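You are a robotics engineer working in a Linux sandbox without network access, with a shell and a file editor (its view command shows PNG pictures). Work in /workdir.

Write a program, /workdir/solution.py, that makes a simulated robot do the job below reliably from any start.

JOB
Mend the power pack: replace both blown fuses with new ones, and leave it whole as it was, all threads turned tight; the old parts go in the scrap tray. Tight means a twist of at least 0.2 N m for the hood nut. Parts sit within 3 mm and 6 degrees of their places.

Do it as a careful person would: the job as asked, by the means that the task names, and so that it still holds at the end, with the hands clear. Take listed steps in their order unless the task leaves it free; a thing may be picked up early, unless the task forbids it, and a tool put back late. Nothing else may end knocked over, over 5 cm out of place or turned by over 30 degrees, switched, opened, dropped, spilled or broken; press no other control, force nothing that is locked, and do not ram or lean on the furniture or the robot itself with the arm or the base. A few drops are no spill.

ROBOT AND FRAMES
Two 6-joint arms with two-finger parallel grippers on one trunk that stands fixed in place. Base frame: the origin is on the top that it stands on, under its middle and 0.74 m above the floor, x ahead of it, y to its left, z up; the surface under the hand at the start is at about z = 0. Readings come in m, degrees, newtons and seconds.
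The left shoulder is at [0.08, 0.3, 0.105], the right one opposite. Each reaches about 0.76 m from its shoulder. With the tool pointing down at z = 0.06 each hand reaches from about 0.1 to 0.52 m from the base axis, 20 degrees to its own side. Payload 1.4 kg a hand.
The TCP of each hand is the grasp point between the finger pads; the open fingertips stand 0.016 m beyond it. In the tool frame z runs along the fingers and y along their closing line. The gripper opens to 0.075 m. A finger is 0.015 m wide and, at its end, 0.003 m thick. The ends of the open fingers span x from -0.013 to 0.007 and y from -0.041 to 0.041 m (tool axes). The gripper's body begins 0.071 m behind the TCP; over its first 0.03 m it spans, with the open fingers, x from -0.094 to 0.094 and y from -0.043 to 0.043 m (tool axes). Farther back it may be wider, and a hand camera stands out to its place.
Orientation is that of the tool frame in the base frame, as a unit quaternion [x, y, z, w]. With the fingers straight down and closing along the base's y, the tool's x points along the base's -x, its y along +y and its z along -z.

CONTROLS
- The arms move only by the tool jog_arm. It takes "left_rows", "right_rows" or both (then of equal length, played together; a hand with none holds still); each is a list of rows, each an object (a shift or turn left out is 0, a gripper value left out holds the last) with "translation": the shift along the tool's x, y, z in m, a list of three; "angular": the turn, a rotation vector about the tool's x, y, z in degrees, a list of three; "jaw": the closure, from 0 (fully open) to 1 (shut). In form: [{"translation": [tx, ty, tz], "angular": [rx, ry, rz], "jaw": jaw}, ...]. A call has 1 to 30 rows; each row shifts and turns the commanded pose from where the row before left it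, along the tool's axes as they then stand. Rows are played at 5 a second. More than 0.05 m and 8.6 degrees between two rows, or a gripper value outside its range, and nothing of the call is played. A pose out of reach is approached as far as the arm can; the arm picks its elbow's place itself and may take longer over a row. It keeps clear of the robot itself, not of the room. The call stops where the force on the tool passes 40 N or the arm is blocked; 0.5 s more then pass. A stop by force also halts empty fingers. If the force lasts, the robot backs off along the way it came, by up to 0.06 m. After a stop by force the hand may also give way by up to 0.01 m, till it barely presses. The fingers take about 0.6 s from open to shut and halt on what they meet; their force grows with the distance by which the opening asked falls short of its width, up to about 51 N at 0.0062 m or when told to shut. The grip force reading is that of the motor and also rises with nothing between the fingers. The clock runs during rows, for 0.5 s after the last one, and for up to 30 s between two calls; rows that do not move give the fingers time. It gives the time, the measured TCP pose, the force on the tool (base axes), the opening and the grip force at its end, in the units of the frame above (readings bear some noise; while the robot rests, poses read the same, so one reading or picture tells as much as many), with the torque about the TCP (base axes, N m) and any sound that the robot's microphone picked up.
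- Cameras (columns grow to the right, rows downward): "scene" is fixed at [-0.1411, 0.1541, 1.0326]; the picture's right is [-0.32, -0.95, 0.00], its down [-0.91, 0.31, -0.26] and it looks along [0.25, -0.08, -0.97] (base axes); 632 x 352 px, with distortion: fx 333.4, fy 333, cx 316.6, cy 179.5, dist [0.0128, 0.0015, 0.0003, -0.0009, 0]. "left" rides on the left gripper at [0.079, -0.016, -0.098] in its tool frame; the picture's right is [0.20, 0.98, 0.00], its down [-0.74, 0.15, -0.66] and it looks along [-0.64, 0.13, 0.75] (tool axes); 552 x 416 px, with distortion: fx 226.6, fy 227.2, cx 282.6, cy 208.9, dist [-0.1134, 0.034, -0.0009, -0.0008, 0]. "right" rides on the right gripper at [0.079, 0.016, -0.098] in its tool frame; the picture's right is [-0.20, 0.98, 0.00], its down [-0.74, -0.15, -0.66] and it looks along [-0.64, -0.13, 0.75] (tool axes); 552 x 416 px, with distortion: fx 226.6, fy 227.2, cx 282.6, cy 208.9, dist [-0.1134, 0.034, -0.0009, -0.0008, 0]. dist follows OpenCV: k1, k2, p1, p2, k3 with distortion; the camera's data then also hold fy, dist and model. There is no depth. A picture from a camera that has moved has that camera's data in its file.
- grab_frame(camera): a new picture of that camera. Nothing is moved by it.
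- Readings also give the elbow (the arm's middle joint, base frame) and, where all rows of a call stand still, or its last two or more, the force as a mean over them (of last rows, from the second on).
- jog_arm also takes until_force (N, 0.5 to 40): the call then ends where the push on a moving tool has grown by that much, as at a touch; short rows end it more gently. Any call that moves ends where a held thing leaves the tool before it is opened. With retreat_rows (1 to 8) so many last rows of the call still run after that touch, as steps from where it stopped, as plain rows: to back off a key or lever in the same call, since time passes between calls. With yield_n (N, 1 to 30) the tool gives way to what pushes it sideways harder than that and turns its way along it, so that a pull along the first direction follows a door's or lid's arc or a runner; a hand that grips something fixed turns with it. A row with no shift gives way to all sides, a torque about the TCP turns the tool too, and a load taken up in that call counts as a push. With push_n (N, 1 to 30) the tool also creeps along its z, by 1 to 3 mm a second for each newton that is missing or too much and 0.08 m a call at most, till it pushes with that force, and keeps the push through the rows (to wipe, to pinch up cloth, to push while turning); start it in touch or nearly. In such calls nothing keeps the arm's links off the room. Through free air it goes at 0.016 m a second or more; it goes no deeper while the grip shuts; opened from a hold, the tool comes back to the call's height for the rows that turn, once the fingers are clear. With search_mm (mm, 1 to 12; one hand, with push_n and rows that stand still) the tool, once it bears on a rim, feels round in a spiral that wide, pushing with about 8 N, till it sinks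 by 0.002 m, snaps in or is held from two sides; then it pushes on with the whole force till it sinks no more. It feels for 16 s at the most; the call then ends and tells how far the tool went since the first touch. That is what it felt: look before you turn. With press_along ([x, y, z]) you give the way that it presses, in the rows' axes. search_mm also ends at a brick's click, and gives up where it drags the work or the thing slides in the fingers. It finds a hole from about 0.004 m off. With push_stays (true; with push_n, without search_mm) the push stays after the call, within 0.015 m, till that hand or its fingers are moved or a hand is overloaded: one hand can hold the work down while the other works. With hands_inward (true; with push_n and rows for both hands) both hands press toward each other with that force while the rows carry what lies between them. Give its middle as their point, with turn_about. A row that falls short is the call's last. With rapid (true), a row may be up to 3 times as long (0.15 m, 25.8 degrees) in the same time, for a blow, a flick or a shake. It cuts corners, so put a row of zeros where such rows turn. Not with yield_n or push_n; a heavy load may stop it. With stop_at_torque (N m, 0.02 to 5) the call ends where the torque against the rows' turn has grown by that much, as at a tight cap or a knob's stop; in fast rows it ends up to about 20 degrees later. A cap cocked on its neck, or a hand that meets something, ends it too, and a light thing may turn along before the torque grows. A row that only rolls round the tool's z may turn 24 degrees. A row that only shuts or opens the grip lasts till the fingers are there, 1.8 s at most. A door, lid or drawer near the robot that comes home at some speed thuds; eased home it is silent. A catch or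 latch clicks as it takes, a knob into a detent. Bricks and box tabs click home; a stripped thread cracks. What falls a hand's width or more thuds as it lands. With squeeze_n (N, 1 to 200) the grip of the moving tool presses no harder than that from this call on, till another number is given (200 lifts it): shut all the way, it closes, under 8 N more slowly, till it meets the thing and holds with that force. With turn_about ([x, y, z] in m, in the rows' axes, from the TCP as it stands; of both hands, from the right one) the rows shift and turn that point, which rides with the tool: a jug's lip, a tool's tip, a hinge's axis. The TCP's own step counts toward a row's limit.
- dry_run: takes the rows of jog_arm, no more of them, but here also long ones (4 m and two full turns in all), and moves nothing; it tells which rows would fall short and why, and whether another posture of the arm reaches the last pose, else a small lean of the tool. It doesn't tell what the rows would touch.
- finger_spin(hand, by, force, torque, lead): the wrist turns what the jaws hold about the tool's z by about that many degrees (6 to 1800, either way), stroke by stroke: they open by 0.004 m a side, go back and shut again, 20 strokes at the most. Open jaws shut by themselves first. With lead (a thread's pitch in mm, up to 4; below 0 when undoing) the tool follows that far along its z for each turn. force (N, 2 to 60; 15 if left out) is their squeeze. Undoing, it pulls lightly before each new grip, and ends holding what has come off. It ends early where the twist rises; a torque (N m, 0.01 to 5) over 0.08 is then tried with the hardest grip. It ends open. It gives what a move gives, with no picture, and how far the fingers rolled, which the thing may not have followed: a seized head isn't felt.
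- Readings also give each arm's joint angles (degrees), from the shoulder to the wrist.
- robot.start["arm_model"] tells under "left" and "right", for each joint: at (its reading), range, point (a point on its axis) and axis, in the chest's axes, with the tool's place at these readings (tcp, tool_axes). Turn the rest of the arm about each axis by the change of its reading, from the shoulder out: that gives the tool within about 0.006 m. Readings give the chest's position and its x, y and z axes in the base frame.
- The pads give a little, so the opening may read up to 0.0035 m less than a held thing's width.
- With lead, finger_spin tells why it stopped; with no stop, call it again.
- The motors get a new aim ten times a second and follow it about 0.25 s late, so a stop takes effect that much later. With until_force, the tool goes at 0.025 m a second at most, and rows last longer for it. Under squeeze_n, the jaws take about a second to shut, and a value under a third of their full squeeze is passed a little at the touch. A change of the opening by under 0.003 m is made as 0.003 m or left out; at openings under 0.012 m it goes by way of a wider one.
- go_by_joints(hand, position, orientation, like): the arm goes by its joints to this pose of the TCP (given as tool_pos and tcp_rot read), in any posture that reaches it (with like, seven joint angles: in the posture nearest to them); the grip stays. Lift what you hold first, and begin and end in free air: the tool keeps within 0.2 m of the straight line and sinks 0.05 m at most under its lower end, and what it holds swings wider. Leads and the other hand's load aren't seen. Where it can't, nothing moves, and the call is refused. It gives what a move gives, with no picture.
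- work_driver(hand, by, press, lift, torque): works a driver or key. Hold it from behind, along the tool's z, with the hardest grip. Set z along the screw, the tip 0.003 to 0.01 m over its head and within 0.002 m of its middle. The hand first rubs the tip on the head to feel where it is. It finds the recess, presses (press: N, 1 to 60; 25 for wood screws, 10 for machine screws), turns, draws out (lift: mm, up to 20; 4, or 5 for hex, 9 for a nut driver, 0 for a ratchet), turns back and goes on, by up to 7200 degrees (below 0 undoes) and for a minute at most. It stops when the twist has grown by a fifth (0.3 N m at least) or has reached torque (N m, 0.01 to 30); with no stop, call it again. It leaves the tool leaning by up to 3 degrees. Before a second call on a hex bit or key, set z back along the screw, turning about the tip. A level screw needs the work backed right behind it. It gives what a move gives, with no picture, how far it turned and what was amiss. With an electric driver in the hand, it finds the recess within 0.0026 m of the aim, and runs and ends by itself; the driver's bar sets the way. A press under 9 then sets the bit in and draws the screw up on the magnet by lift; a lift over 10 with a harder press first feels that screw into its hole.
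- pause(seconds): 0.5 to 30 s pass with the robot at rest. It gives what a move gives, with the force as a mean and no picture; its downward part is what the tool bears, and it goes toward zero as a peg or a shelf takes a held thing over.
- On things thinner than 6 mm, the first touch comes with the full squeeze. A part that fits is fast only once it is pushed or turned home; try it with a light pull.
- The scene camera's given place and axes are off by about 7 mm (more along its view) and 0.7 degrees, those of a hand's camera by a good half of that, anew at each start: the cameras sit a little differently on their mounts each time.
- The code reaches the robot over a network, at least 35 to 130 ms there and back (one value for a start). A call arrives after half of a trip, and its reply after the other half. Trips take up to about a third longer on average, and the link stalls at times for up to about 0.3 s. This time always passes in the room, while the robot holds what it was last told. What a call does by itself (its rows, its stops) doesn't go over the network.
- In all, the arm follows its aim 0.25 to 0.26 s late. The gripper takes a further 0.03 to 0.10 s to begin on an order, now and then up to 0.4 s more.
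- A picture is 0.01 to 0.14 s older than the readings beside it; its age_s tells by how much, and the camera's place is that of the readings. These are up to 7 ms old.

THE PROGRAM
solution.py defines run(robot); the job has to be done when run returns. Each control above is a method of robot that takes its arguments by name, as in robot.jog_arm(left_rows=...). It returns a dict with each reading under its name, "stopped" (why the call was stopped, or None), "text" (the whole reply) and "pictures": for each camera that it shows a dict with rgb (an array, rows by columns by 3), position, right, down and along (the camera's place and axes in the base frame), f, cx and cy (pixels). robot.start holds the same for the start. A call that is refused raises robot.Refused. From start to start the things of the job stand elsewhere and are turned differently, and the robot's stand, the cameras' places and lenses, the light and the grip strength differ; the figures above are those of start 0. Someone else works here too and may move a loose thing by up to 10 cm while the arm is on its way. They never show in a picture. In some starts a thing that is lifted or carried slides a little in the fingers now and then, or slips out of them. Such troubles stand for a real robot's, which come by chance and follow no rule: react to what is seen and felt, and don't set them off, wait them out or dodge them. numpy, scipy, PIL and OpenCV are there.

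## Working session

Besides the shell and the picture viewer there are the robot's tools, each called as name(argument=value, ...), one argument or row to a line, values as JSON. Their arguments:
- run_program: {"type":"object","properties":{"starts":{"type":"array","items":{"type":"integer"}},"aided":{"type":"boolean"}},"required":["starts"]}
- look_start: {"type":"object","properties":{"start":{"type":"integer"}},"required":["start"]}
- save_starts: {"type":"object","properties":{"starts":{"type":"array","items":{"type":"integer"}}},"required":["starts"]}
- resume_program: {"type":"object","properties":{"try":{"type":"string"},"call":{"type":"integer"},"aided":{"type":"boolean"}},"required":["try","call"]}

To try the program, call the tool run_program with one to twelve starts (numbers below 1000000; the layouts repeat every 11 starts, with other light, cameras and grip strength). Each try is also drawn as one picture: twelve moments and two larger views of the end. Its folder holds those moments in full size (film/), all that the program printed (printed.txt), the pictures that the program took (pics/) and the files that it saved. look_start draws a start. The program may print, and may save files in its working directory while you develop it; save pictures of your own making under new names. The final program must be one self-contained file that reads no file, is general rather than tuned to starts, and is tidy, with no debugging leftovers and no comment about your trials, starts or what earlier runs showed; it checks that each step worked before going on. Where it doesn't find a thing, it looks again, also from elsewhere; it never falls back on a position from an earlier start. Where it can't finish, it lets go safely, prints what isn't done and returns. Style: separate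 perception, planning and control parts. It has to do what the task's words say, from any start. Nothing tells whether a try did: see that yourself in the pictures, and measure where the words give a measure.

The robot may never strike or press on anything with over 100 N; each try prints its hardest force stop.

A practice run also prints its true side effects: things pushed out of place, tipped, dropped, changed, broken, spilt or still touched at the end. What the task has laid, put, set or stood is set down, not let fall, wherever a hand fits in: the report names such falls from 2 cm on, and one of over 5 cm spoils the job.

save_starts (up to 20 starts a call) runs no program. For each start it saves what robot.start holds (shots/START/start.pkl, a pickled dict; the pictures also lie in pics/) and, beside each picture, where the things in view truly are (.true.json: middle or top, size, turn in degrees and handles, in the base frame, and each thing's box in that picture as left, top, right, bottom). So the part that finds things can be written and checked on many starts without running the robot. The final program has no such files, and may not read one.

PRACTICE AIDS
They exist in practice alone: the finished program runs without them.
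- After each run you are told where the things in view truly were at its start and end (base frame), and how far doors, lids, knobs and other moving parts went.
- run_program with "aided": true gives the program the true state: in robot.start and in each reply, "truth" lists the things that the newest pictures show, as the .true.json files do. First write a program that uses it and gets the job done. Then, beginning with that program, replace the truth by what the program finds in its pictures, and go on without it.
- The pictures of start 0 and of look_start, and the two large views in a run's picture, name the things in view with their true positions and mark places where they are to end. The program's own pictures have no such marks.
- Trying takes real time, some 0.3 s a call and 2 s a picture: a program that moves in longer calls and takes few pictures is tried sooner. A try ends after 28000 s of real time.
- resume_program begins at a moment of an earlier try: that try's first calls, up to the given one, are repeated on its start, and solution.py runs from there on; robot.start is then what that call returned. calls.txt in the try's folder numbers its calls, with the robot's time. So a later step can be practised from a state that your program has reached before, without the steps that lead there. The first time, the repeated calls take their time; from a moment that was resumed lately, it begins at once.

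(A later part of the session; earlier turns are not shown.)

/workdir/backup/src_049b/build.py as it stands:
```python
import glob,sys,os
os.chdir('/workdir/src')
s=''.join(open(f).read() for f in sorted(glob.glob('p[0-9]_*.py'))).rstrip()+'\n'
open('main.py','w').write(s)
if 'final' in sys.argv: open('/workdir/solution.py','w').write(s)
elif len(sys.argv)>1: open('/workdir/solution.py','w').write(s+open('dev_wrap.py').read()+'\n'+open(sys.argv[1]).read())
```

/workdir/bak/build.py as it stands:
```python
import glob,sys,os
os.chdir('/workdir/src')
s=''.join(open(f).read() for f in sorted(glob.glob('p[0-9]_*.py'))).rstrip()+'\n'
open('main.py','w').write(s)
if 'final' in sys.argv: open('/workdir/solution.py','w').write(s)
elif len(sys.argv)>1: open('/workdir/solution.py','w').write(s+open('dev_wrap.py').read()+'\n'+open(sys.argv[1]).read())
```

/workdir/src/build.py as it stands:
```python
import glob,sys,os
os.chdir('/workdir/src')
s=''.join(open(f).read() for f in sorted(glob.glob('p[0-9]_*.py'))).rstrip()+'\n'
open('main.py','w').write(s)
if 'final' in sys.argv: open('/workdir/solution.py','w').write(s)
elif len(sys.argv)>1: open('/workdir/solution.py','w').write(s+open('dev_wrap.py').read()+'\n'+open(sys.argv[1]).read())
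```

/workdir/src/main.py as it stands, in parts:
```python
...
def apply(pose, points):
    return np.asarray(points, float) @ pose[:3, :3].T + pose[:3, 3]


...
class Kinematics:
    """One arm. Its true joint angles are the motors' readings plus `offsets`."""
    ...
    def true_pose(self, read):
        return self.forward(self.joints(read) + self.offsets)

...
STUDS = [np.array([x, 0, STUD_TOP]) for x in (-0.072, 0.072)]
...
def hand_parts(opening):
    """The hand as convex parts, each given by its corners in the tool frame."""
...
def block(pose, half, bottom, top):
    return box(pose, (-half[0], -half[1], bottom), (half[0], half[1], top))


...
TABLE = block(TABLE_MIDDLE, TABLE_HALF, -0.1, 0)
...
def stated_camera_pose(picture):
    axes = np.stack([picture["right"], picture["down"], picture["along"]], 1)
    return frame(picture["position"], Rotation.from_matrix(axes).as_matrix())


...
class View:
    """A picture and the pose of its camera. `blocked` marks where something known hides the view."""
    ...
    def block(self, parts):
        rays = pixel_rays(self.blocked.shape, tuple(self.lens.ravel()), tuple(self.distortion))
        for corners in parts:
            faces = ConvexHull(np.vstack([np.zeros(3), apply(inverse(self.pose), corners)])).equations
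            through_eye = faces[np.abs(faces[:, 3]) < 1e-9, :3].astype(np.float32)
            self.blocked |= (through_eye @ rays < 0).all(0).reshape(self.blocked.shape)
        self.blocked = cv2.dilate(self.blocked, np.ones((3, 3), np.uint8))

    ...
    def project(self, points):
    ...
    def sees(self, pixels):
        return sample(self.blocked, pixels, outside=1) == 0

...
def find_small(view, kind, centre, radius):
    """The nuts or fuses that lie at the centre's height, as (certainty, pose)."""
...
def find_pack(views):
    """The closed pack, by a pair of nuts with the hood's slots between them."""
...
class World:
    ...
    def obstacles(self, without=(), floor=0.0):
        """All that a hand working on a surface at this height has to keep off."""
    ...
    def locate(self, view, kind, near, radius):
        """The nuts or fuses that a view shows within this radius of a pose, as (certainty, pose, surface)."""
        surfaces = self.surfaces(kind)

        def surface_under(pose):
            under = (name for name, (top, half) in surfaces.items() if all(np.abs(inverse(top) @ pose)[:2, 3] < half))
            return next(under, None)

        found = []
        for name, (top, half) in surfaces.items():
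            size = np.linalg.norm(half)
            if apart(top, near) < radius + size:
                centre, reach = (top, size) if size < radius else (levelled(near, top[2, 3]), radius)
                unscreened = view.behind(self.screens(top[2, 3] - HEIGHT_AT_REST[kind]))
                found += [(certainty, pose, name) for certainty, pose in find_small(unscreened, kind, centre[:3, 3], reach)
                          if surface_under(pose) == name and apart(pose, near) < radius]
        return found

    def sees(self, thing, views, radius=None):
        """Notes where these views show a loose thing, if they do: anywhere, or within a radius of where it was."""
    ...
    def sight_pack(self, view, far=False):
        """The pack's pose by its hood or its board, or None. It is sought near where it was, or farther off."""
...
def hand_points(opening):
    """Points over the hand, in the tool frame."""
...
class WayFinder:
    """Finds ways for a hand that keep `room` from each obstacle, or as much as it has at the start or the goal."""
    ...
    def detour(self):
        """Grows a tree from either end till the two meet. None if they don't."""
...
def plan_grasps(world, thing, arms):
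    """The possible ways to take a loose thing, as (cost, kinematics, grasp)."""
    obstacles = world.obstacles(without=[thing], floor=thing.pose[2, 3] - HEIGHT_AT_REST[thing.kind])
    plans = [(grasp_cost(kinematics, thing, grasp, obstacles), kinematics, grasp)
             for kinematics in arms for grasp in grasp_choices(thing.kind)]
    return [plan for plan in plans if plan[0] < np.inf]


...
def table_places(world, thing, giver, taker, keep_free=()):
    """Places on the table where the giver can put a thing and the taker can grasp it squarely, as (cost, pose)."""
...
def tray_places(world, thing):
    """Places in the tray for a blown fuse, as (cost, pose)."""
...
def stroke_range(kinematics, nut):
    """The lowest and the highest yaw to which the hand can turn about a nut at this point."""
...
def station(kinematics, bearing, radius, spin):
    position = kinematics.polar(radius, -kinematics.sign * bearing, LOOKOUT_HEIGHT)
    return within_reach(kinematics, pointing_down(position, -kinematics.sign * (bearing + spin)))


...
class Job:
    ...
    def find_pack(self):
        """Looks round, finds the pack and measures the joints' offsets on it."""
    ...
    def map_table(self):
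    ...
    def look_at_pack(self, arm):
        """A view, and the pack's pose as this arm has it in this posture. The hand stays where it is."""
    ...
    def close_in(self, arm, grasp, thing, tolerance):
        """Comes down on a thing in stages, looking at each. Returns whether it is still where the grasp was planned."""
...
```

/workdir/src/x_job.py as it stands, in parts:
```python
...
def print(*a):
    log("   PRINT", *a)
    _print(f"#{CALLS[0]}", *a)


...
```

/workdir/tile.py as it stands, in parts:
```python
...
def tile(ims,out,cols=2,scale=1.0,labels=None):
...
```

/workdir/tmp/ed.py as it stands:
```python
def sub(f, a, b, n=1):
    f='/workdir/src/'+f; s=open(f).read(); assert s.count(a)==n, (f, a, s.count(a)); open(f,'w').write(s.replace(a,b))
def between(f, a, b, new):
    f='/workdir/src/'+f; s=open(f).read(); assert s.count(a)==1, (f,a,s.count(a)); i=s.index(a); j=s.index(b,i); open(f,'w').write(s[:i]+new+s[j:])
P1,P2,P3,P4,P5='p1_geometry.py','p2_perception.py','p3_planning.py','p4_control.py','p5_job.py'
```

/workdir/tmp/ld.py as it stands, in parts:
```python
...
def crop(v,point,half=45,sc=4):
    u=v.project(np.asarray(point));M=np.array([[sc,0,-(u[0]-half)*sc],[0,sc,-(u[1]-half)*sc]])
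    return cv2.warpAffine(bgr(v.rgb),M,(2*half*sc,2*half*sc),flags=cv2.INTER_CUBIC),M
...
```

```bash
cd /workdir && cat > tmp/e_tidy2.py <<'EOF'
from ed import *
sub(P2, '''                found += [(certainty, pose, name) for certainty, pose in find_small(unscreened, kind, centre[:3, 3], reach)
''', '''                seen = find_small(unscreened, kind, centre[:3, 3], reach)
                found += [(certainty, pose, name) for certainty, pose in seen
''')
EOF
PYTHONPATH=/workdir/tmp python3 tmp/e_tidy2.py && cd src && python3 build.py && awk 'length > 120' main.py; cat /workdir/tmp/ld.py /workdir/tmp/t29.py; ls /workdir/runs/049_start55 | head -150 | tr '\n' ' '
```

```text
import sys,time,json,glob,pickle,os; sys.path.insert(0,'/workdir/src'); sys.path.insert(0,'/workdir')
from main import *
from tile import tile
np.set_printoptions(precision=4,suppress=True,linewidth=170)
def P(pose):
    if pose is None: return "None"
    return "(%.1f %.1f %.1f | yaw %.1f tilt %.1f)" % (*(pose[:3, 3] * 1e3), yaw_of(pose), min(tilt_of(pose), 180 - tilt_of(pose)))
def load(f,offsets=None):
    d=pickle.load(open(f,'rb'));k=Kinematics(d['side']);k.offsets=d['offsets'] if offsets is None else offsets[d['side']]
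    pose=k.true_pose(d['read']);v=View(d['pic'],pose@d['mount'],d['tint'] if 'tint' in d else camera_tint(d['pic'],d['opening'],d['mount']));v.block(apply(pose,c) for c in hand_parts(d['opening']))
    v.d=d;v.tool=pose;v.name=os.path.basename(f)[:-4];v.truth=d['truth'];return v
def survey_views(run,cal=True):
    pack,off=pickle.load(open(run+'/calib.p','rb'))
    return pack,[load(f,off if cal else {'left':np.zeros(6),'right':np.zeros(6)}) for f in sorted(glob.glob(run+'/*_run.pkl'))]
def bgr(rgb): return np.clip(rgb,0,255).astype(np.uint8)[:,:,::-1].copy()
def truth(v,name):
    return [level(t['centre'],t['yaw']) for t in v.truth if t['name']==name and 'centre' in t]
TP=level((0.135,-0.06,0),-90)
def truth_in(v,name,pack): return [pack@inverse(TP)@t for t in truth(v,name)]
def crop(v,point,half=45,sc=4):
    u=v.project(np.asarray(point));M=np.array([[sc,0,-(u[0]-half)*sc],[0,sc,-(u[1]-half)*sc]])
    return cv2.warpAffine(bgr(v.rgb),M,(2*half*sc,2*half*sc),flags=cv2.INTER_CUBIC),M
def dots(im,M,px,col=(0,0,255)):
    for p in np.reshape(px,(-1,2)):
        q=M[:,:2]@p+M[:,2];cv2.circle(im,(int(round(q[0])),int(round(q[1]))),1,col,-1)
def true_world(vs,pack):
    w=World(pack=pack);w.things.append(Thing('hood',pack));fs={}
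    for v in vs:
        for t in truth_in(v,'scrap tray',pack): w.tray=shifted(t,-t[2,3]*Z)
        for t in truth_in(v,'fuse rest',pack): w.rest=shifted(t,-t[2,3]*Z)
        for t in truth_in(v,'power pack leaflet',pack): w.leaflet=shifted(t,-t[2,3]*Z)@frame((0,-0.096,0))
        for t in truth_in(v,'new fuse',pack): fs[tuple(t[:3,3].round(3))]=t
    w.fuses=list(fs.values());return w
def rel(a,b):
    if a is None: return 'None'
    d=inverse(b)@a;return '(%5.1f %5.1f %5.1f %5.1f)'%(*(d[:3,3]*1e3),(yaw_of(d)+90)%180-90)
from ld import *
import main
class Refused(Exception): pass
class In(pickle.Unpickler):
    def persistent_load(self,key): return None if key=='robot' else getattr(main,key)
def state(f): return In(open(glob.glob('/workdir/runs/'+f)[0],'rb')).load()[0]
if __name__=='__main__':
    job=state('039_start7/step6*');w=job.world;ims=[]
    for n in sorted(glob.glob('/workdir/runs/039_start7/*tray_unmoved.pkl'))[:2]:
        v=load(n).behind(w.screens());plan=Plan.around(np.array([0.19,0.155,0.011]),0.12,0.001);rgb,seen=plan.lay_out(v)
        ims+=[bgr(rgb*(0.4+0.6*seen[...,None])),np.dstack([(redness(rgb)*255).astype(np.uint8)]*3)]
    print(P(w.tray));tile(ims,'a.png',4,1)
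009_l_find_pack.pkl 012_l_find_pack.pkl 015_l_find_pack.pkl 018_l_find_pack.pkl 021_l_find_pack.pkl 026_r_find_pack.pkl 029_r_find_pack.pkl 032_r_find_pack.pkl 035_r_find_pack.pkl 038_r_find_pack.pkl 041_r_find_pack.pkl 044_r_find_pack.pkl 047_r_find_pack.pkl 052_l_find_pack.pkl 055_l_find_pack.pkl 058_l_find_pack.pkl 061_l_look_at_pack.pkl 124_l_set_down.pkl 129_r_look_at_pack.pkl 188_r_set_down.pkl 191_r_look_at_pack.pkl 195_r_take_hold.pkl 198_r_remove_hood.pkl 209_r_set_down.pkl 212_r_look_at_pack.pkl 217_l_look_at_pack.pkl 221_l_look_at_pack.pkl 227_l_tray_unmoved.pkl 236_l_set_down.pkl 239_l_look_at_pack.pkl 241_l_look_at_pack.pkl 247_l_tray_unmoved.pkl 257_l_set_down.pkl 270_r_close_in.pkl 277_r_close_in.pkl 281_r_close_in.pkl 284_r_close_in.pkl 291_r_take_hold.pkl 303_r_set_down.pkl 306_r_close_in.pkl 308_r_close_in.pkl 311_r_close_in.pkl 318_r_take_hold.pkl 322_r_look_at_pack.pkl 324_r_look_at_pack.pkl 335_r_look_at_pack.pkl 341_l_close_in.pkl 345_l_close_in.pkl 350_l_close_in.pkl 353_l_close_in.pkl 356_l_close_in.pkl 370_l_take_hold.pkl 374_l_look_at_pack.pkl 379_l_look_at_pack.pkl 390_l_look_at_pack.pkl 395_r_look_at_pack.pkl 398_r_close_in.pkl 400_r_close_in.pkl 402_r_close_in.pkl 405_r_take_hold.pkl 409_r_fit_hood.pkl 414_r_fit_hood.pkl 421_r_look_at_pack.pkl 426_l_close_in.pkl 431_l_close_in.pkl 434_l_close_in.pkl 444_l_take_hold.pkl 448_l_look_at_pack.pkl 450_l_look_at_pack.pkl 512_r_close_in.pkl 517_r_close_in.pkl 520_r_close_in.pkl 535_r_take_hold.pkl 539_r_look_at_pack.pkl 541_r_look_at_pack.pkl calls.txt film film.png log.txt pics printed.txt solution.py step0_0.p step10_390.p step11_421.p step12_507.p step1_6.p step2_58.p step3_58.p step4_124.p step5_188.p step6_212.p step7_236.p step8_257.p step9_335.p 
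```

```bash
cd /workdir/tmp && cat > t95.py <<'EOF'
import sys, pickle, glob, numpy as np
sys.path.insert(0, sys.argv[1]); import main; from main import *
class In(pickle.Unpickler):
    def persistent_load(self,key): return None if key=='robot' else getattr(main,key)
def state(f): return In(open(glob.glob('/workdir/runs/'+f)[0],'rb')).load()[0]
def load(f):
    d=pickle.load(open(f,'rb'));k=Kinematics(d['side']);k.offsets=d['offsets']
    pose=k.true_pose(d['read']);v=View(d['pic'],pose@d['mount'],d['tint']);v.block(apply(pose,c) for c in hand_parts(d['opening']));return v
def h(x): return None if x is None else round(float(np.sum(np.asarray(x,float)*np.arange(1,np.size(x)+1).reshape(np.shape(x)))),5)
for s in (55,58,63):
    r=f'049_start{s}'
    job=state(r+'/step2*');w=job.world
    print(h(find_pack(job.views[:10])))
    job.search_for=lambda t: print('search');job.search=lambda *a: print('search')
    job.map_table();print(h(w.tray),h(w.rest),h(w.leaflet),[(t.place,h(t.pose)) for t in w.things])
    job=state(r+'/step8*');w=job.world;ks=[a.kinematics for a in job.arms]
    pl=plan_grasps(w,job.new[0],ks);print(len(pl),h([p[0] for p in pl]))
    tp=table_places(w,job.nuts[0],ks[0],ks[1]);print(len(tp),h([p[0] for p in tp]),h([p[1] for p in tp]))
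    tp=tray_places(w,job.blown[0]);print(len(tp),h([p[0] for p in tp]),h([p[1] for p in tp]))
    print(list(stroke_range(ks[0],apply(w.pack,STUDS[0]))),list(stroke_range(ks[1],apply(w.pack,STUDS[1]))),h(station(ks[0],30,.2,20)),h(station(ks[1],30,.2,20)))
    for f in sorted(glob.glob(f'/workdir/runs/{r}/*close_in.pkl'))[:3]:
        print(w.sees(job.new[0],[load(f)],0.13),h(job.new[0].pose))
    for f in sorted(glob.glob(f'/workdir/runs/{r}/*look_at_pack.pkl'))[4:7]:
        print(h(w.sight_pack(load(f))),h(w.sight_pack(load(f),far=True)))
    wf=WayFinder(ks[1],station(ks[1],-15,.2,0),station(ks[1],100,.2,0),hand_points(.04),[TABLE]+w.obstacles(),0.02);way=wf.detour();print(way and len(way),way and h(way))
EOF
(cd /workdir/backup/src_049b && python3 - <<'EOF'
import glob
open('main.py','w').write(''.join(open(f).read() for f in sorted(glob.glob('p[0-9]_*.py'))))
EOF
); python3 t95.py /workdir/backup/src_049b > o_old.txt 2>&1 & python3 t95.py /workdir/src > o_new.txt 2>&1; wait; diff o_old.txt o_new.txt && echo same; head -14 o_new.txt
```

```text
same
24.06703
32.06153 31.41325 23.47571 [('pack', 30.10716), ('pack', 25.78054), ('pack', 24.62576), (None, 34.0), (None, 34.0), ('table', 27.47635), ('table', 27.41616)]
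255 3829859.61465
240 4173784.59754 1015632.76719
20 1238.31876 8642.61011
[np.float64(-190.48808083116154), np.float64(39.51191916883846)] [np.float64(-53.282193192243895), np.float64(186.71780680775612)] 18.02907 4.10445
True 27.51849
True 27.38593
True 27.35832
24.07219 24.06767
24.00404 23.99908
24.05851 24.05968
15 -2458.09213
24.03035
```

```bash
cd /workdir/src && python3 build.py final && cd .. && wc -l solution.py && grep -n "open(\|pickle\|truth" solution.py; python3 -c "import solution"
```

```text
2249 solution.py
```

run_program(
  starts=[100,101,102,103,104,105,106,107,108,109,110],
)

```text
start 100: the program ran to its end; ended at 950 s after 573 calls; force stops 0; side effects: none; picture: runs/050_start100/film.png
truly, at the start (base frame, m): power pack hood middle [0.135, -0.06, 0.082], turned -90.0 degrees; new fuse middle [0.114, 0.076, 0.005], turned -61.0 degrees; hood nut middle [0.135, 0.012, 0.097], turned -90.0 degrees; hood nut middle [0.135, -0.132, 0.097], turned -90.0 degrees; scrap tray top [0.19, 0.155, 0.004], turned -90.0 degrees; scrap tray middle [0.19, 0.155, 0.011], turned -90.0 degrees; nail brush middle [0.46, 0.62, 0.137], turned -10.0 degrees; power pack leaflet middle [0.4, -0.181, 0.133], turned -105.0 degrees; safety goggles middle [0.3, 0.66, 0.157], turned -75.0 degrees; cross screwdriver middle [0.62, 0.64, 0.135], turned -70.0 degrees; power pack chassis middle [0.135, -0.06, 0.051], turned -90.0 degrees; fuse rest middle [0.025, 0.108, 0.011], turned -120.0 degrees
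truly, at the end (base frame, m): power pack hood middle [0.135, -0.06, 0.082], turned -90.0 degrees; hood nut middle [0.135, 0.012, 0.097], turned -87.0 degrees; hood nut middle [0.135, -0.132, 0.097], turned -25.0 degrees; blown fuse middle [0.191, 0.181, 0.009], turned -60.0 degrees; blown fuse middle [0.194, 0.132, 0.009], turned 0.0 degrees; scrap tray top [0.19, 0.155, 0.004], turned -90.0 degrees; power pack leaflet middle [0.4, -0.181, 0.133], turned -105.0 degrees; scrap tray middle [0.19, 0.155, 0.011], turned -90.0 degrees; safety goggles middle [0.3, 0.66, 0.157], turned -75.0 degrees; power pack chassis middle [0.135, -0.06, 0.051], turned -90.0 degrees; nail brush middle [0.46, 0.62, 0.137], turned -10.0 degrees; fuse rest middle [0.023, 0.104, 0.011], turned -121.0 degrees
The power pack is mended.

start 101: the program ran to its end; ended at 866 s after 539 calls; force stops 0; side effects: none; picture: runs/050_start101/film.png
truly, at the start (base frame, m): power pack hood middle [0.135, -0.06, 0.082], turned -90.0 degrees; new fuse middle [0.126, 0.053, 0.005], turned 0.0 degrees; new fuse middle [0.265, -0.063, 0.005], turned -125.0 degrees; hood nut middle [0.135, 0.012, 0.097], turned -90.0 degrees; hood nut middle [0.135, -0.132, 0.097], turned -90.0 degrees; scrap tray top [0.19, 0.155, 0.004], turned -90.0 degrees; power pack leaflet middle [0.451, -0.097, 0.133], turned -89.0 degrees; scrap tray middle [0.19, 0.155, 0.011], turned -90.0 degrees; power pack chassis middle [0.135, -0.06, 0.051], turned -90.0 degrees; nail brush middle [0.46, 0.62, 0.137], turned -10.0 degrees; safety goggles middle [0.3, 0.66, 0.157], turned -75.0 degrees; fuse rest middle [0.065, 0.145, 0.011], turned -90.0 degrees; cross screwdriver middle [0.62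, 0.64, 0.135], turned -70.0 degrees
truly, at the end (base frame, m): power pack hood middle [0.136, -0.06, 0.082], turned -90.0 degrees; hood nut middle [0.135, 0.012, 0.097], turned -81.0 degrees; hood nut middle [0.135, -0.132, 0.097], turned -58.0 degrees; blown fuse middle [0.19, 0.181, 0.009], turned -90.0 degrees; blown fuse middle [0.193, 0.133, 0.009], turned 0.0 degrees; scrap tray top [0.19, 0.155, 0.004], turned -90.0 degrees; scrap tray middle [0.19, 0.155, 0.011], turned -90.0 degrees; safety goggles middle [0.3, 0.66, 0.157], turned -75.0 degrees; fuse rest middle [0.065, 0.145, 0.011], turned -90.0 degrees; power pack leaflet middle [0.451, -0.097, 0.133], turned -89.0 degrees; nail brush middle [0.46, 0.62, 0.137], turned -10.0 degrees; power pack chassis middle [0.135, -0.06, 0.051], turned -90.0 degrees
The power pack is mended.

start 102: the program ran to its end; ended at 841 s after 541 calls; force stops 0; side effects: none; picture: runs/050_start102/film.png
truly, at the start (base frame, m): power pack hood middle [0.135, -0.06, 0.082], turned -90.0 degrees; new fuse middle [0.245, -0.027, 0.005], turned -121.0 degrees; new fuse middle [-0.022, 0.178, 0.005], turned -136.0 degrees; hood nut middle [0.135, 0.012, 0.097], turned -90.0 degrees; hood nut middle [0.135, -0.132, 0.097], turned -90.0 degrees; scrap tray top [0.19, 0.155, 0.004], turned -90.0 degrees; power pack leaflet middle [0.449, -0.09, 0.133], turned -85.0 degrees; scrap tray middle [0.19, 0.155, 0.011], turned -90.0 degrees; power pack chassis middle [0.135, -0.06, 0.051], turned -90.0 degrees; nail brush middle [0.46, 0.62, 0.137], turned -10.0 degrees; safety goggles middle [0.3, 0.66, 0.157], turned -75.0 degrees; fuse rest middle [0.065, 0.145, 0.011], turned -90.0 degrees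; cross screwdriver middle [0.62, 0.64, 0.135], turned -70.0 degrees
truly, at the end (base frame, m): power pack hood middle [0.136, -0.06, 0.082], turned -90.0 degrees; hood nut middle [0.135, 0.012, 0.097], turned -60.0 degrees; hood nut middle [0.135, -0.132, 0.097], turned -25.0 degrees; blown fuse middle [0.187, 0.182, 0.009], turned -90.0 degrees; blown fuse middle [0.192, 0.134, 0.009], turned 0.0 degrees; scrap tray top [0.19, 0.155, 0.004], turned -90.0 degrees; scrap tray middle [0.19, 0.155, 0.011], turned -90.0 degrees; safety goggles middle [0.3, 0.66, 0.157], turned -75.0 degrees; fuse rest middle [0.065, 0.145, 0.011], turned -90.0 degrees; power pack leaflet middle [0.449, -0.09, 0.133], turned -85.0 degrees; power pack chassis middle [0.135, -0.06, 0.051], turned -90.0 degrees
The power pack is mended.

start 103: the program ran to its end; ended at 917 s after 569 calls; force stops 0; side effects: none; picture: runs/050_start103/film.png
truly, at the start (base frame, m): power pack hood middle [0.135, -0.06, 0.082], turned -90.0 degrees; new fuse middle [0.218, 0.065, 0.005], turned -172.0 degrees; new fuse middle [0.039, -0.117, 0.005], turned -156.0 degrees; hood nut middle [0.135, 0.012, 0.097], turned -90.0 degrees; hood nut middle [0.135, -0.132, 0.097], turned -90.0 degrees; scrap tray top [0.19, 0.155, 0.004], turned -90.0 degrees; scrap tray middle [0.19, 0.155, 0.011], turned -90.0 degrees; nail brush middle [0.46, 0.62, 0.137], turned -10.0 degrees; power pack leaflet middle [0.411, -0.056, 0.133], turned -98.0 degrees; safety goggles middle [0.3, 0.66, 0.157], turned -75.0 degrees; fuse rest middle [0.065, 0.145, 0.011], turned -90.0 degrees; cross screwdriver middle [0.62, 0.64, 0.135], turned -70.0 degrees; power pack chassis middle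 [0.135, -0.06, 0.051], turned -90.0 degrees
truly, at the end (base frame, m): power pack hood middle [0.135, -0.059, 0.082], turned -91.0 degrees; hood nut middle [0.135, 0.012, 0.097], turned -91.0 degrees; hood nut middle [0.133, -0.132, 0.097], turned -69.0 degrees; blown fuse middle [0.19, 0.179, 0.009], turned -60.0 degrees; blown fuse middle [0.19, 0.134, 0.009], turned 0.0 degrees; scrap tray top [0.19, 0.155, 0.004], turned -90.0 degrees; scrap tray middle [0.19, 0.155, 0.011], turned -90.0 degrees; safety goggles middle [0.3, 0.66, 0.157], turned -75.0 degrees; fuse rest middle [0.065, 0.145, 0.011], turned -90.0 degrees; power pack leaflet middle [0.411, -0.056, 0.133], turned -98.0 degrees; power pack chassis middle [0.134, -0.06, 0.051], turned -91.0 degrees; nail brush middle [0.46, 0.62, 0.137], turned -10.0 degrees
The power pack is mended.

start 104: the program ran to its end; ended at 830 s after 541 calls; force stops 0; side effects: none; picture: runs/050_start104/film.png
truly, at the start (base frame, m): power pack hood middle [0.135, -0.06, 0.082], turned -90.0 degrees; new fuse middle [0.105, 0.092, 0.005], turned 162.0 degrees; new fuse middle [-0.012, 0.201, 0.005], turned 103.0 degrees; hood nut middle [0.135, 0.012, 0.097], turned -90.0 degrees; hood nut middle [0.135, -0.132, 0.097], turned -90.0 degrees; scrap tray top [0.19, 0.155, 0.004], turned -90.0 degrees; power pack leaflet middle [0.433, -0.06, 0.133], turned -75.0 degrees; scrap tray middle [0.19, 0.155, 0.011], turned -90.0 degrees; power pack chassis middle [0.135, -0.06, 0.051], turned -90.0 degrees; nail brush middle [0.46, 0.62, 0.137], turned -10.0 degrees; safety goggles middle [0.3, 0.66, 0.157], turned -75.0 degrees; fuse rest middle [0.065, 0.145, 0.011], turned -90.0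 degrees; cross screwdriver middle [0.62, 0.64, 0.135], turned -70.0 degrees
truly, at the end (base frame, m): power pack hood middle [0.136, -0.059, 0.082], turned -90.0 degrees; hood nut middle [0.135, 0.012, 0.097], turned -65.0 degrees; hood nut middle [0.135, -0.132, 0.097], turned 117.0 degrees; blown fuse middle [0.188, 0.182, 0.009], turned -90.0 degrees; blown fuse middle [0.194, 0.133, 0.009], turned 0.0 degrees; scrap tray top [0.19, 0.155, 0.004], turned -90.0 degrees; scrap tray middle [0.19, 0.155, 0.011], turned -90.0 degrees; safety goggles middle [0.3, 0.66, 0.157], turned -75.0 degrees; fuse rest middle [0.065, 0.145, 0.011], turned -90.0 degrees; power pack chassis middle [0.135, -0.06, 0.051], turned -90.0 degrees; nail brush middle [0.46, 0.62, 0.137], turned -10.0 degrees; power pack leaflet middle [0.433, -0.06, 0.133], turned -75.0 degrees
The power pack is mended.

start 105: the program ran to its end; ended at 2973 s after 2352 calls; force stops 0; side effects: none; picture: runs/050_start105/film.png
truly, at the start (base frame, m): power pack hood middle [0.135, -0.06, 0.082], turned -90.0 degrees; new fuse middle [0.0, 0.2, 0.005], turned 114.0 degrees; new fuse middle [0.1, 0.066, 0.005], turned 141.0 degrees; hood nut middle [0.135, 0.012, 0.097], turned -90.0 degrees; hood nut middle [0.135, -0.132, 0.097], turned -90.0 degrees; scrap tray middle [0.19, 0.155, 0.011], turned -90.0 degrees; power pack leaflet middle [0.454, -0.019, 0.133], turned -76.0 degrees; nail brush middle [0.46, 0.62, 0.137], turned -10.0 degrees; power pack chassis middle [0.135, -0.06, 0.051], turned -90.0 degrees; fuse rest middle [0.065, 0.145, 0.011], turned -90.0 degrees; safety goggles middle [0.3, 0.66, 0.157], turned -75.0 degrees; cross screwdriver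 middle [0.62, 0.64, 0.135], turned -70.0 degrees
truly, at the end (base frame, m): power pack hood middle [0.135, -0.06, 0.082], turned -90.0 degrees; new fuse middle [0.0, 0.2, 0.005], turned 114.0 degrees; new fuse middle [0.1, 0.066, 0.005], turned 141.0 degrees; hood nut middle [0.121, 0.104, 0.013], turned 153.0 degrees; hood nut middle [0.135, -0.132, 0.097], turned -90.0 degrees; scrap tray top [0.187, 0.179, 0.004], turned -95.0 degrees; scrap tray middle [0.187, 0.179, 0.011], turned -95.0 degrees; safety goggles middle [0.3, 0.66, 0.157], turned -75.0 degrees; fuse rest middle [0.064, 0.146, 0.011], turned -90.0 degrees; power pack chassis middle [0.135, -0.06, 0.051], turned -90.0 degrees; nail brush middle [0.46, 0.62, 0.137], turned -10.0 degrees; power pack leaflet middle [0.454, -0.019, 0.133], turned -76.0 degrees
Trying to take the first nut off: the nut slipped out of the fingers.
Trying to take the first nut off: the nut is nowhere to be seen.
Trying to take the first nut off: the nut is nowhere to be seen.
Trying to take the first nut off: the nut is nowhere to be seen.
Trying to take the first nut off: the nut is nowhere to be seen.
Trying to take the first nut off: the nut is nowhere to be seen.
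Trying to take the first nut off: the nut is nowhere to be seen.
Trying to take the first nut off: the nut is nowhere to be seen.
Not done: take the first nut off; take the second nut off; take the hood off; put the first blown fuse in the tray; put the second blown fuse in the tray; fit the first new fuse; fit the second new fuse; put the hood back; screw the first nut tight; screw the second nut tight

start 106: the program ran to its end; ended at 919 s after 611 calls; force stops 0; side effects: none; picture: runs/050_start106/film.png
truly, at the start (base frame, m): power pack hood middle [0.135, -0.06, 0.082], turned -90.0 degrees; new fuse middle [0.255, -0.035, 0.005], turned 23.0 degrees; new fuse middle [0.092, 0.106, 0.005], turned 86.0 degrees; hood nut middle [0.135, 0.012, 0.097], turned -90.0 degrees; hood nut middle [0.135, -0.132, 0.097], turned -90.0 degrees; scrap tray top [0.19, 0.155, 0.004], turned -90.0 degrees; power pack leaflet middle [0.428, -0.133, 0.133], turned -81.0 degrees; scrap tray middle [0.19, 0.155, 0.011], turned -90.0 degrees; power pack chassis middle [0.135, -0.06, 0.051], turned -90.0 degrees; nail brush middle [0.46, 0.62, 0.137], turned -10.0 degrees; fuse rest middle [0.056, 0.157, 0.011], turned -88.0 degrees; cross screwdriver middle [0.62, 0.64, 0.135], turned -70.0 degrees
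truly, at the end (base frame, m): power pack hood middle [0.134, -0.059, 0.082], turned -90.0 degrees; hood nut middle [0.135, 0.012, 0.097], turned -61.0 degrees; hood nut middle [0.135, -0.132, 0.097], turned -27.0 degrees; blown fuse middle [0.19, 0.182, 0.009], turned -90.0 degrees; blown fuse middle [0.192, 0.131, 0.009], turned 0.0 degrees; scrap tray top [0.19, 0.155, 0.004], turned -90.0 degrees; scrap tray middle [0.19, 0.155, 0.011], turned -90.0 degrees; power pack leaflet middle [0.428, -0.133, 0.133], turned -81.0 degrees; fuse rest middle [0.056, 0.158, 0.011], turned -87.0 degrees; power pack chassis middle [0.135, -0.06, 0.051], turned -90.0 degrees
The power pack is mended.

start 107: the program ran to its end; ended at 931 s after 605 calls; force stops 0; side effects: none; picture: runs/050_start107/film.png
truly, at the start (base frame, m): power pack hood middle [0.135, -0.06, 0.082], turned -90.0 degrees; new fuse middle [0.249, -0.067, 0.005], turned 140.0 degrees; new fuse middle [-0.037, 0.131, 0.005], turned -71.0 degrees; hood nut middle [0.135, 0.012, 0.097], turned -90.0 degrees; hood nut middle [0.135, -0.132, 0.097], turned -90.0 degrees; scrap tray top [0.19, 0.155, 0.004], turned -90.0 degrees; scrap tray middle [0.19, 0.155, 0.011], turned -90.0 degrees; power pack leaflet middle [0.427, -0.035, 0.133], turned -89.0 degrees; power pack chassis middle [0.135, -0.06, 0.051], turned -90.0 degrees; nail brush middle [0.46, 0.62, 0.137], turned -10.0 degrees; fuse rest middle [0.065, 0.145, 0.011], turned -90.0 degrees; cross screwdriver middle [0.62, 0.64, 0.135], turned -70.0 degrees
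truly, at the end (base frame, m): power pack hood middle [0.134, -0.061, 0.082], turned -90.0 degrees; hood nut middle [0.135, 0.012, 0.097], turned -69.0 degrees; hood nut middle [0.135, -0.132, 0.097], turned -43.0 degrees; blown fuse middle [0.197, 0.177, 0.009], turned -60.0 degrees; blown fuse middle [0.191, 0.132, 0.009], turned -30.0 degrees; scrap tray top [0.19, 0.155, 0.004], turned -90.0 degrees; scrap tray middle [0.19, 0.155, 0.011], turned -90.0 degrees; fuse rest middle [0.065, 0.145, 0.011], turned -90.0 degrees; power pack chassis middle [0.135, -0.06, 0.051], turned -90.0 degrees; power pack leaflet middle [0.427, -0.035, 0.133], turned -89.0 degrees
The power pack is mended.

start 108: the program ran to its end; ended at 907 s after 577 calls; force stops 0; side effects: none; picture: runs/050_start108/film.png
truly, at the start (base frame, m): power pack hood middle [0.135, -0.06, 0.082], turned -90.0 degrees; new fuse middle [-0.024, 0.161, 0.005], turned 96.0 degrees; new fuse middle [-0.045, 0.121, 0.005], turned -61.0 degrees; hood nut middle [0.135, 0.012, 0.097], turned -90.0 degrees; hood nut middle [0.135, -0.132, 0.097], turned -90.0 degrees; scrap tray top [0.19, 0.155, 0.004], turned -90.0 degrees; power pack leaflet middle [0.416, -0.146, 0.133], turned -85.0 degrees; scrap tray middle [0.19, 0.155, 0.011], turned -90.0 degrees; power pack chassis middle [0.135, -0.06, 0.051], turned -90.0 degrees; nail brush middle [0.46, 0.62, 0.137], turned -10.0 degrees; fuse rest middle [0.063, 0.155, 0.011], turned -86.0 degrees; safety goggles middle [0.3, 0.66, 0.157], turned -75.0 degrees; cross screwdriver middle [0.62, 0.64, 0.135], turned -70.0 degrees
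truly, at the end (base frame, m): power pack hood middle [0.134, -0.061, 0.082], turned -90.0 degrees; hood nut middle [0.135, 0.012, 0.097], turned -61.0 degrees; hood nut middle [0.134, -0.132, 0.097], turned -28.0 degrees; blown fuse middle [0.189, 0.181, 0.009], turned -60.0 degrees; blown fuse middle [0.192, 0.132, 0.009], turned 0.0 degrees; scrap tray top [0.19, 0.155, 0.004], turned -90.0 degrees; scrap tray middle [0.19, 0.155, 0.011], turned -90.0 degrees; power pack leaflet middle [0.416, -0.146, 0.133], turned -85.0 degrees; safety goggles middle [0.3, 0.66, 0.157], turned -75.0 degrees; fuse rest middle [0.063, 0.155, 0.011], turned -86.0 degrees; nail brush middle [0.46, 0.62, 0.137], turned -10.0 degrees; power pack chassis middle [0.134, -0.06, 0.051], turned -91.0 degrees
The power pack is mended.

start 109: the program ran to its end; ended at 893 s after 540 calls; force stops 0; side effects: none; picture: runs/050_start109/film.png
truly, at the start (base frame, m): power pack hood middle [0.135, -0.06, 0.082], turned -90.0 degrees; new fuse middle [0.09, 0.081, 0.005], turned 167.0 degrees; new fuse middle [-0.034, 0.08, 0.005], turned -161.0 degrees; hood nut middle [0.135, 0.012, 0.097], turned -90.0 degrees; hood nut middle [0.135, -0.132, 0.097], turned -90.0 degrees; scrap tray top [0.19, 0.155, 0.004], turned -90.0 degrees; power pack leaflet middle [0.375, -0.04, 0.133], turned -93.0 degrees; scrap tray middle [0.19, 0.155, 0.011], turned -90.0 degrees; nail brush middle [0.46, 0.62, 0.137], turned -10.0 degrees; power pack chassis middle [0.135, -0.06, 0.051], turned -90.0 degrees; cross screwdriver middle [0.62, 0.64, 0.135], turned -70.0 degrees; fuse rest middle [-0.006, 0.159, 0.011], turned -104.0 degrees
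truly, at the end (base frame, m): power pack hood middle [0.136, -0.059, 0.082], turned -90.0 degrees; hood nut middle [0.135, 0.012, 0.097], turned -85.0 degrees; hood nut middle [0.135, -0.132, 0.097], turned -27.0 degrees; blown fuse middle [0.189, 0.179, 0.009], turned -90.0 degrees; blown fuse middle [0.193, 0.134, 0.009], turned 0.0 degrees; scrap tray top [0.19, 0.155, 0.004], turned -90.0 degrees; scrap tray middle [0.19, 0.155, 0.011], turned -90.0 degrees; power pack chassis middle [0.135, -0.06, 0.051], turned -90.0 degrees; power pack leaflet middle [0.375, -0.04, 0.133], turned -93.0 degrees; fuse rest middle [-0.006, 0.159, 0.011], turned -104.0 degrees
The power pack is mended.

start 110: the program ran to its end; ended at 2278 s after 1982 calls; force stops 0; side effects: pp nut1 on the floor; picture: runs/050_start110/film.png
truly, at the start (base frame, m): power pack hood middle [0.135, -0.06, 0.082], turned -90.0 degrees; new fuse middle [0.0, 0.119, 0.005], turned -70.0 degrees; new fuse middle [0.125, -0.19, 0.005], turned 124.0 degrees; hood nut middle [0.135, 0.012, 0.097], turned -90.0 degrees; hood nut middle [0.135, -0.132, 0.097], turned -90.0 degrees; scrap tray top [0.19, 0.155, 0.004], turned -90.0 degrees; scrap tray middle [0.19, 0.155, 0.011], turned -90.0 degrees; power pack leaflet middle [0.43, -0.016, 0.133], turned -107.0 degrees; nail brush middle [0.46, 0.62, 0.137], turned -10.0 degrees; power pack chassis middle [0.135, -0.06, 0.051], turned -90.0 degrees; safety goggles middle [0.3, 0.66, 0.157], turned -75.0 degrees; fuse rest middle [0.065, 0.145, 0.011], turned -90.0 degrees; cross screwdriver middle [0.62, 0.64, 0.135], turned -70.0 degrees
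truly, at the end (base frame, m): power pack hood middle [0.135, -0.06, 0.082], turned -90.0 degrees; new fuse middle [0.0, 0.119, 0.005], turned -70.0 degrees; new fuse middle [0.125, -0.19, 0.005], turned 124.0 degrees; hood nut middle [0.258, 0.338, 0.007], turned 15.0 degrees; scrap tray top [0.19, 0.155, 0.004], turned -90.0 degrees; scrap tray middle [0.19, 0.155, 0.011], turned -90.0 degrees; safety goggles middle [0.3, 0.66, 0.157], turned -75.0 degrees; fuse rest middle [0.065, 0.145, 0.011], turned -90.0 degrees; nail brush middle [0.46, 0.62, 0.137], turned -10.0 degrees; power pack chassis middle [0.135, -0.06, 0.051], turned -90.0 degrees; power pack leaflet middle [0.43, -0.016, 0.133], turned -107.0 degrees
Trying to take the second nut off: the nut slipped out of the fingers.
Trying to take the second nut off: the nut is nowhere to be seen.
Trying to take the second nut off: the nut is nowhere to be seen.
Trying to take the second nut off: the nut is nowhere to be seen.
Trying to take the second nut off: the nut is nowhere to be seen.
Trying to take the second nut off: the nut is nowhere to be seen.
Trying to take the second nut off: the nut is nowhere to be seen.
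Trying to take the second nut off: the nut is nowhere to be seen.
Not done: take the second nut off; take the hood off; put the first blown fuse in the tray; put the second blown fuse in the tray; fit the first new fuse; fit the second new fuse; put the hood back; screw the first nut tight; screw the second nut tight
```

View /workdir/runs/050_start105/film.png

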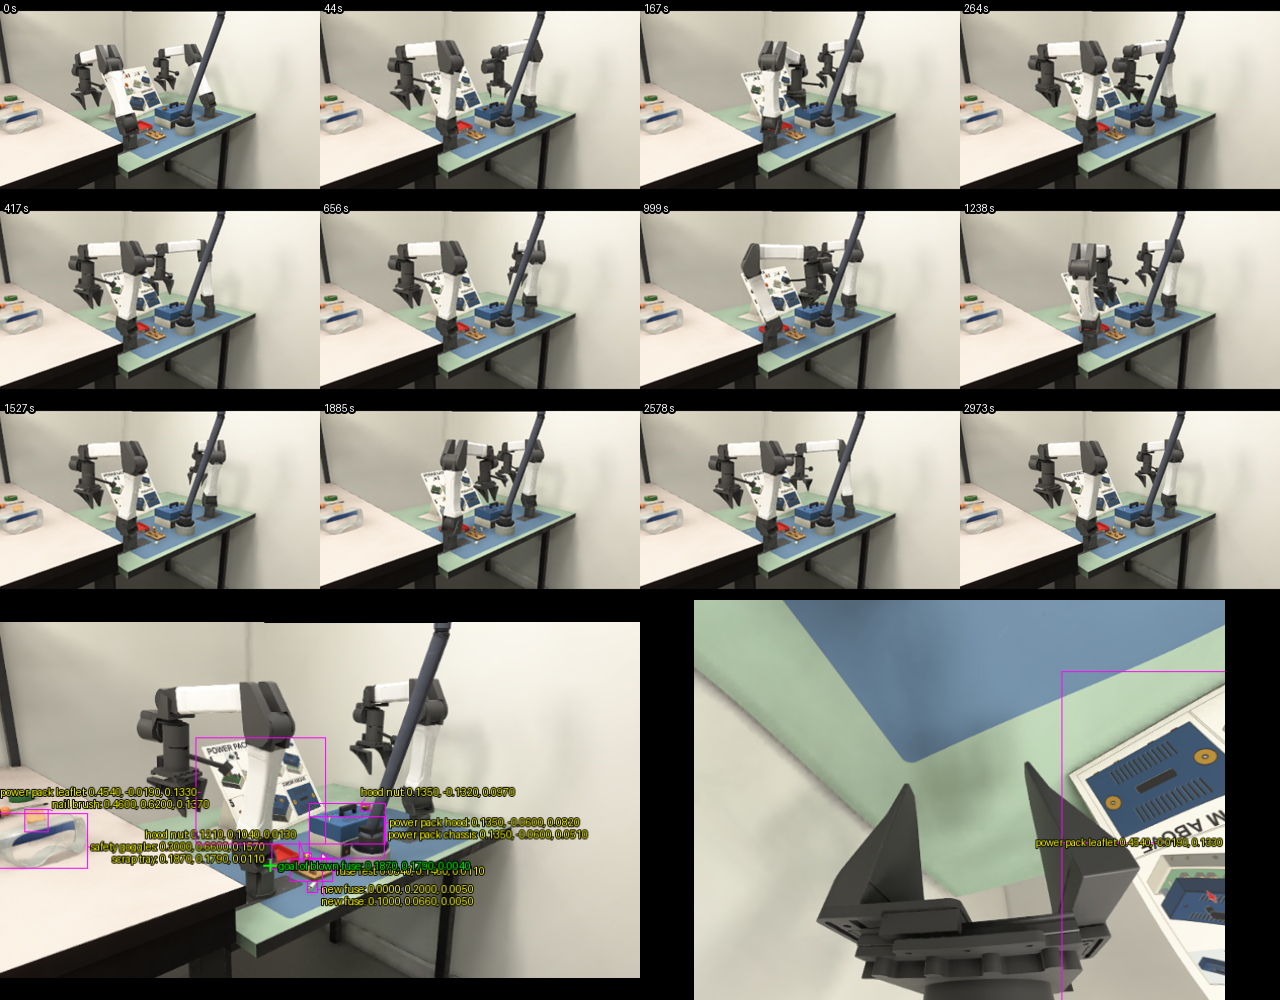

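```bash
cd /workdir/runs; sed -n 105,135p 050_start105/calls.txt | cut -c1-260; ls 050_start105/pics | head -40 | tr '\n' ' '
```

```text
105 184.6 s jog_arm
106 186.0 s jog_arm
107 189.4 s jog_arm
108 190.6 s jog_arm
109 191.9 s jog_arm
110 192.9 s jog_arm
111 196.1 s jog_arm
112 197.7 s jog_arm
113 200.9 s jog_arm
114 202.1 s jog_arm
115 203.2 s jog_arm
116 208.9 s dry_run
117 210.5 s jog_arm
118 211.5 s jog_arm
119 213.1 s jog_arm
120 213.9 s jog_arm
121 214.1 s dry_run
122 217.1 s jog_arm
123 217.2 s grab_frame
124 217.4 s dry_run
125 219.1 s jog_arm
126 219.2 s grab_frame
127 219.4 s dry_run
128 220.8 s jog_arm
129 220.9 s grab_frame
130 221.3 s dry_run
131 222.9 s jog_arm
132 223.0 s grab_frame
133 223.6 s dry_run
134 226.4 s jog_arm
135 226.5 s grab_frame
000_left.json 000_left.png 000_right.json 000_right.png 000_scene.json 000_scene.png 010_left.json 010_left.png 014_left.json 014_left.png 017_left.json 017_left.png 021_left.json 021_left.png 025_left.json 025_left.png 031_right.json 031_right.png 034_right.json 034_right.png 038_right.json 038_right.png 041_right.json 041_right.png 045_right.json 045_right.png 048_right.json 048_right.png 052_right.json 052_right.png 056_right.json 056_right.png 062_left.json 062_left.png 065_left.json 065_left.png 069_left.json 069_left.png 073_left.json 073_left.png 
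```

```bash
cd /workdir/tmp && ls ../runs/050_start105/pics/*.png | sed -n 20,40p | xargs -n1 basename | tr '\n' ' '; cat ../runs/050_start105/pics/010_left.json; cat tile.py ../tile.py 2>/dev/null | head -30
```

```text
073_left.png 1001_left.png 1004_left.png 1008_left.png 1011_left.png 1016_left.png 1019_left.png 1022_left.png 1025_left.png 1028_left.png 1031_left.png 1034_left.png 1037_left.png 1042_right.png 1053_right.png 1056_right.png 1059_right.png 1062_right.png 1073_right.png 1080_left.png 1084_left.png {"position": [0.1821, 0.3155, 0.2594], "right": [-0.4501, 0.893, 0.0003], "down": [0.6731, 0.3389, 0.6573], "along": [0.5869, 0.296, -0.7536], "f": 226.6, "cx": 282.6, "cy": 208.9, "fy": 227.2, "dist": [-0.1134, 0.034, -0.0009, -0.0008, 0], "model": "radial", "age_s": 0.027}import sys,cv2,numpy as np
def tile(ims,out,cols=2,scale=1.0,labels=None):
    ims=[cv2.imread(i) if isinstance(i,str) else i for i in ims]
    ims=[cv2.resize(i,None,fx=scale,fy=scale,interpolation=cv2.INTER_CUBIC if scale>1 else cv2.INTER_AREA) for i in ims]
    H=max(i.shape[0] for i in ims);W=max(i.shape[1] for i in ims)
    rows=(len(ims)+cols-1)//cols
    o=np.zeros((rows*H,cols*W,3),np.uint8)
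    for k,i in enumerate(ims):
        if labels: cv2.putText(i,labels[k],(4,16),0,0.5,(0,0,255),1,cv2.LINE_AA)
        o[k//cols*H:k//cols*H+i.shape[0],k%cols*W:k%cols*W+i.shape[1]]=i
    cv2.imwrite(out,o)
if __name__=='__main__':
    out,cols,scale=sys.argv[1],int(sys.argv[2]),float(sys.argv[3])
    tile(sys.argv[4:],out,cols,scale,[s.split('/')[-1][:-4] for s in sys.argv[4:]])
```

```bash
cd /workdir/runs && sed -n 165,200p 050_start110/calls.txt | tr '\n' ';'; ls 050_start110/pics/*.png | sed -n 18,32p | xargs -n1 basename | tr '\n' ' '; ls 050_start110 050_start110/film
```

```text
165 293.1 s jog_arm;166 294.1 s jog_arm;167 297.5 s jog_arm;168 298.8 s jog_arm;169 302.2 s jog_arm;170 303.6 s jog_arm;171 304.8 s jog_arm;172 305.5 s jog_arm;173 308.9 s jog_arm;174 309.6 s jog_arm;175 311.0 s jog_arm;176 314.4 s jog_arm;177 315.8 s jog_arm;178 316.7 s jog_arm;179 325.2 s dry_run;180 329.4 s jog_arm;181 330.2 s jog_arm;182 333.0 s jog_arm;183 334.0 s jog_arm;184 336.7 s jog_arm;185 336.8 s dry_run;186 340.6 s jog_arm;187 340.7 s grab_frame;188 340.8 s dry_run;189 343.2 s jog_arm;190 343.2 s grab_frame;191 343.4 s dry_run;192 343.4 s dry_run;193 343.5 s dry_run;194 343.6 s dry_run;195 343.7 s dry_run;196 343.7 s dry_run;197 343.8 s dry_run;198 343.9 s dry_run;199 344.0 s dry_run;200 344.1 s dry_run;064_left.png 068_left.png 072_left.png 1000_left.png 1003_left.png 1006_left.png 1013_right.png 1016_right.png 1034_right.png 1037_right.png 1040_right.png 1043_right.png 1055_left.png 1076_right.png 1079_right.png 050_start110:
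calls.txt
film
film.png
pics
printed.txt
solution.py

050_start110/film:
00_0s.png
01_52s.png
02_132s.png
03_213s.png
04_343s.png
05_536s.png
06_826s.png
07_1024s.png
08_1258s.png
09_1555s.png
10_1922s.png
11_2278s.png
```

```bash
cd /workdir/tmp && cat > t96.py <<'EOF'
from ld import *
import re
run,pt=sys.argv[1],np.array(eval(sys.argv[2]))
fs=sorted(glob.glob(f'/workdir/runs/{run}/pics/*_[lr]*.png'),key=lambda f:int(os.path.basename(f).split('_')[0]))
ims=[];lab=[]
for f in fs:
    n=int(os.path.basename(f).split('_')[0])
    if n<int(sys.argv[3]): continue
    pic=json.load(open(f[:-3]+'json'));pic['rgb']=cv2.imread(f)[:,:,::-1].astype(float)
    v=View(pic,stated_camera_pose(pic));u=v.project(pt)
    if 40<u[0]<510 and 30<u[1]<250 and np.linalg.norm(v.eye-pt)<0.33:
        ims.append(crop(v,pt,50,3)[0]);lab.append(os.path.basename(f)[:-4])
    if len(ims)==12:break
tile(ims,'a.png',4,1,lab)
EOF
python3 t96.py 050_start105 "(0.121,0.104,0.013)" 120
```

```text
(no output)
```

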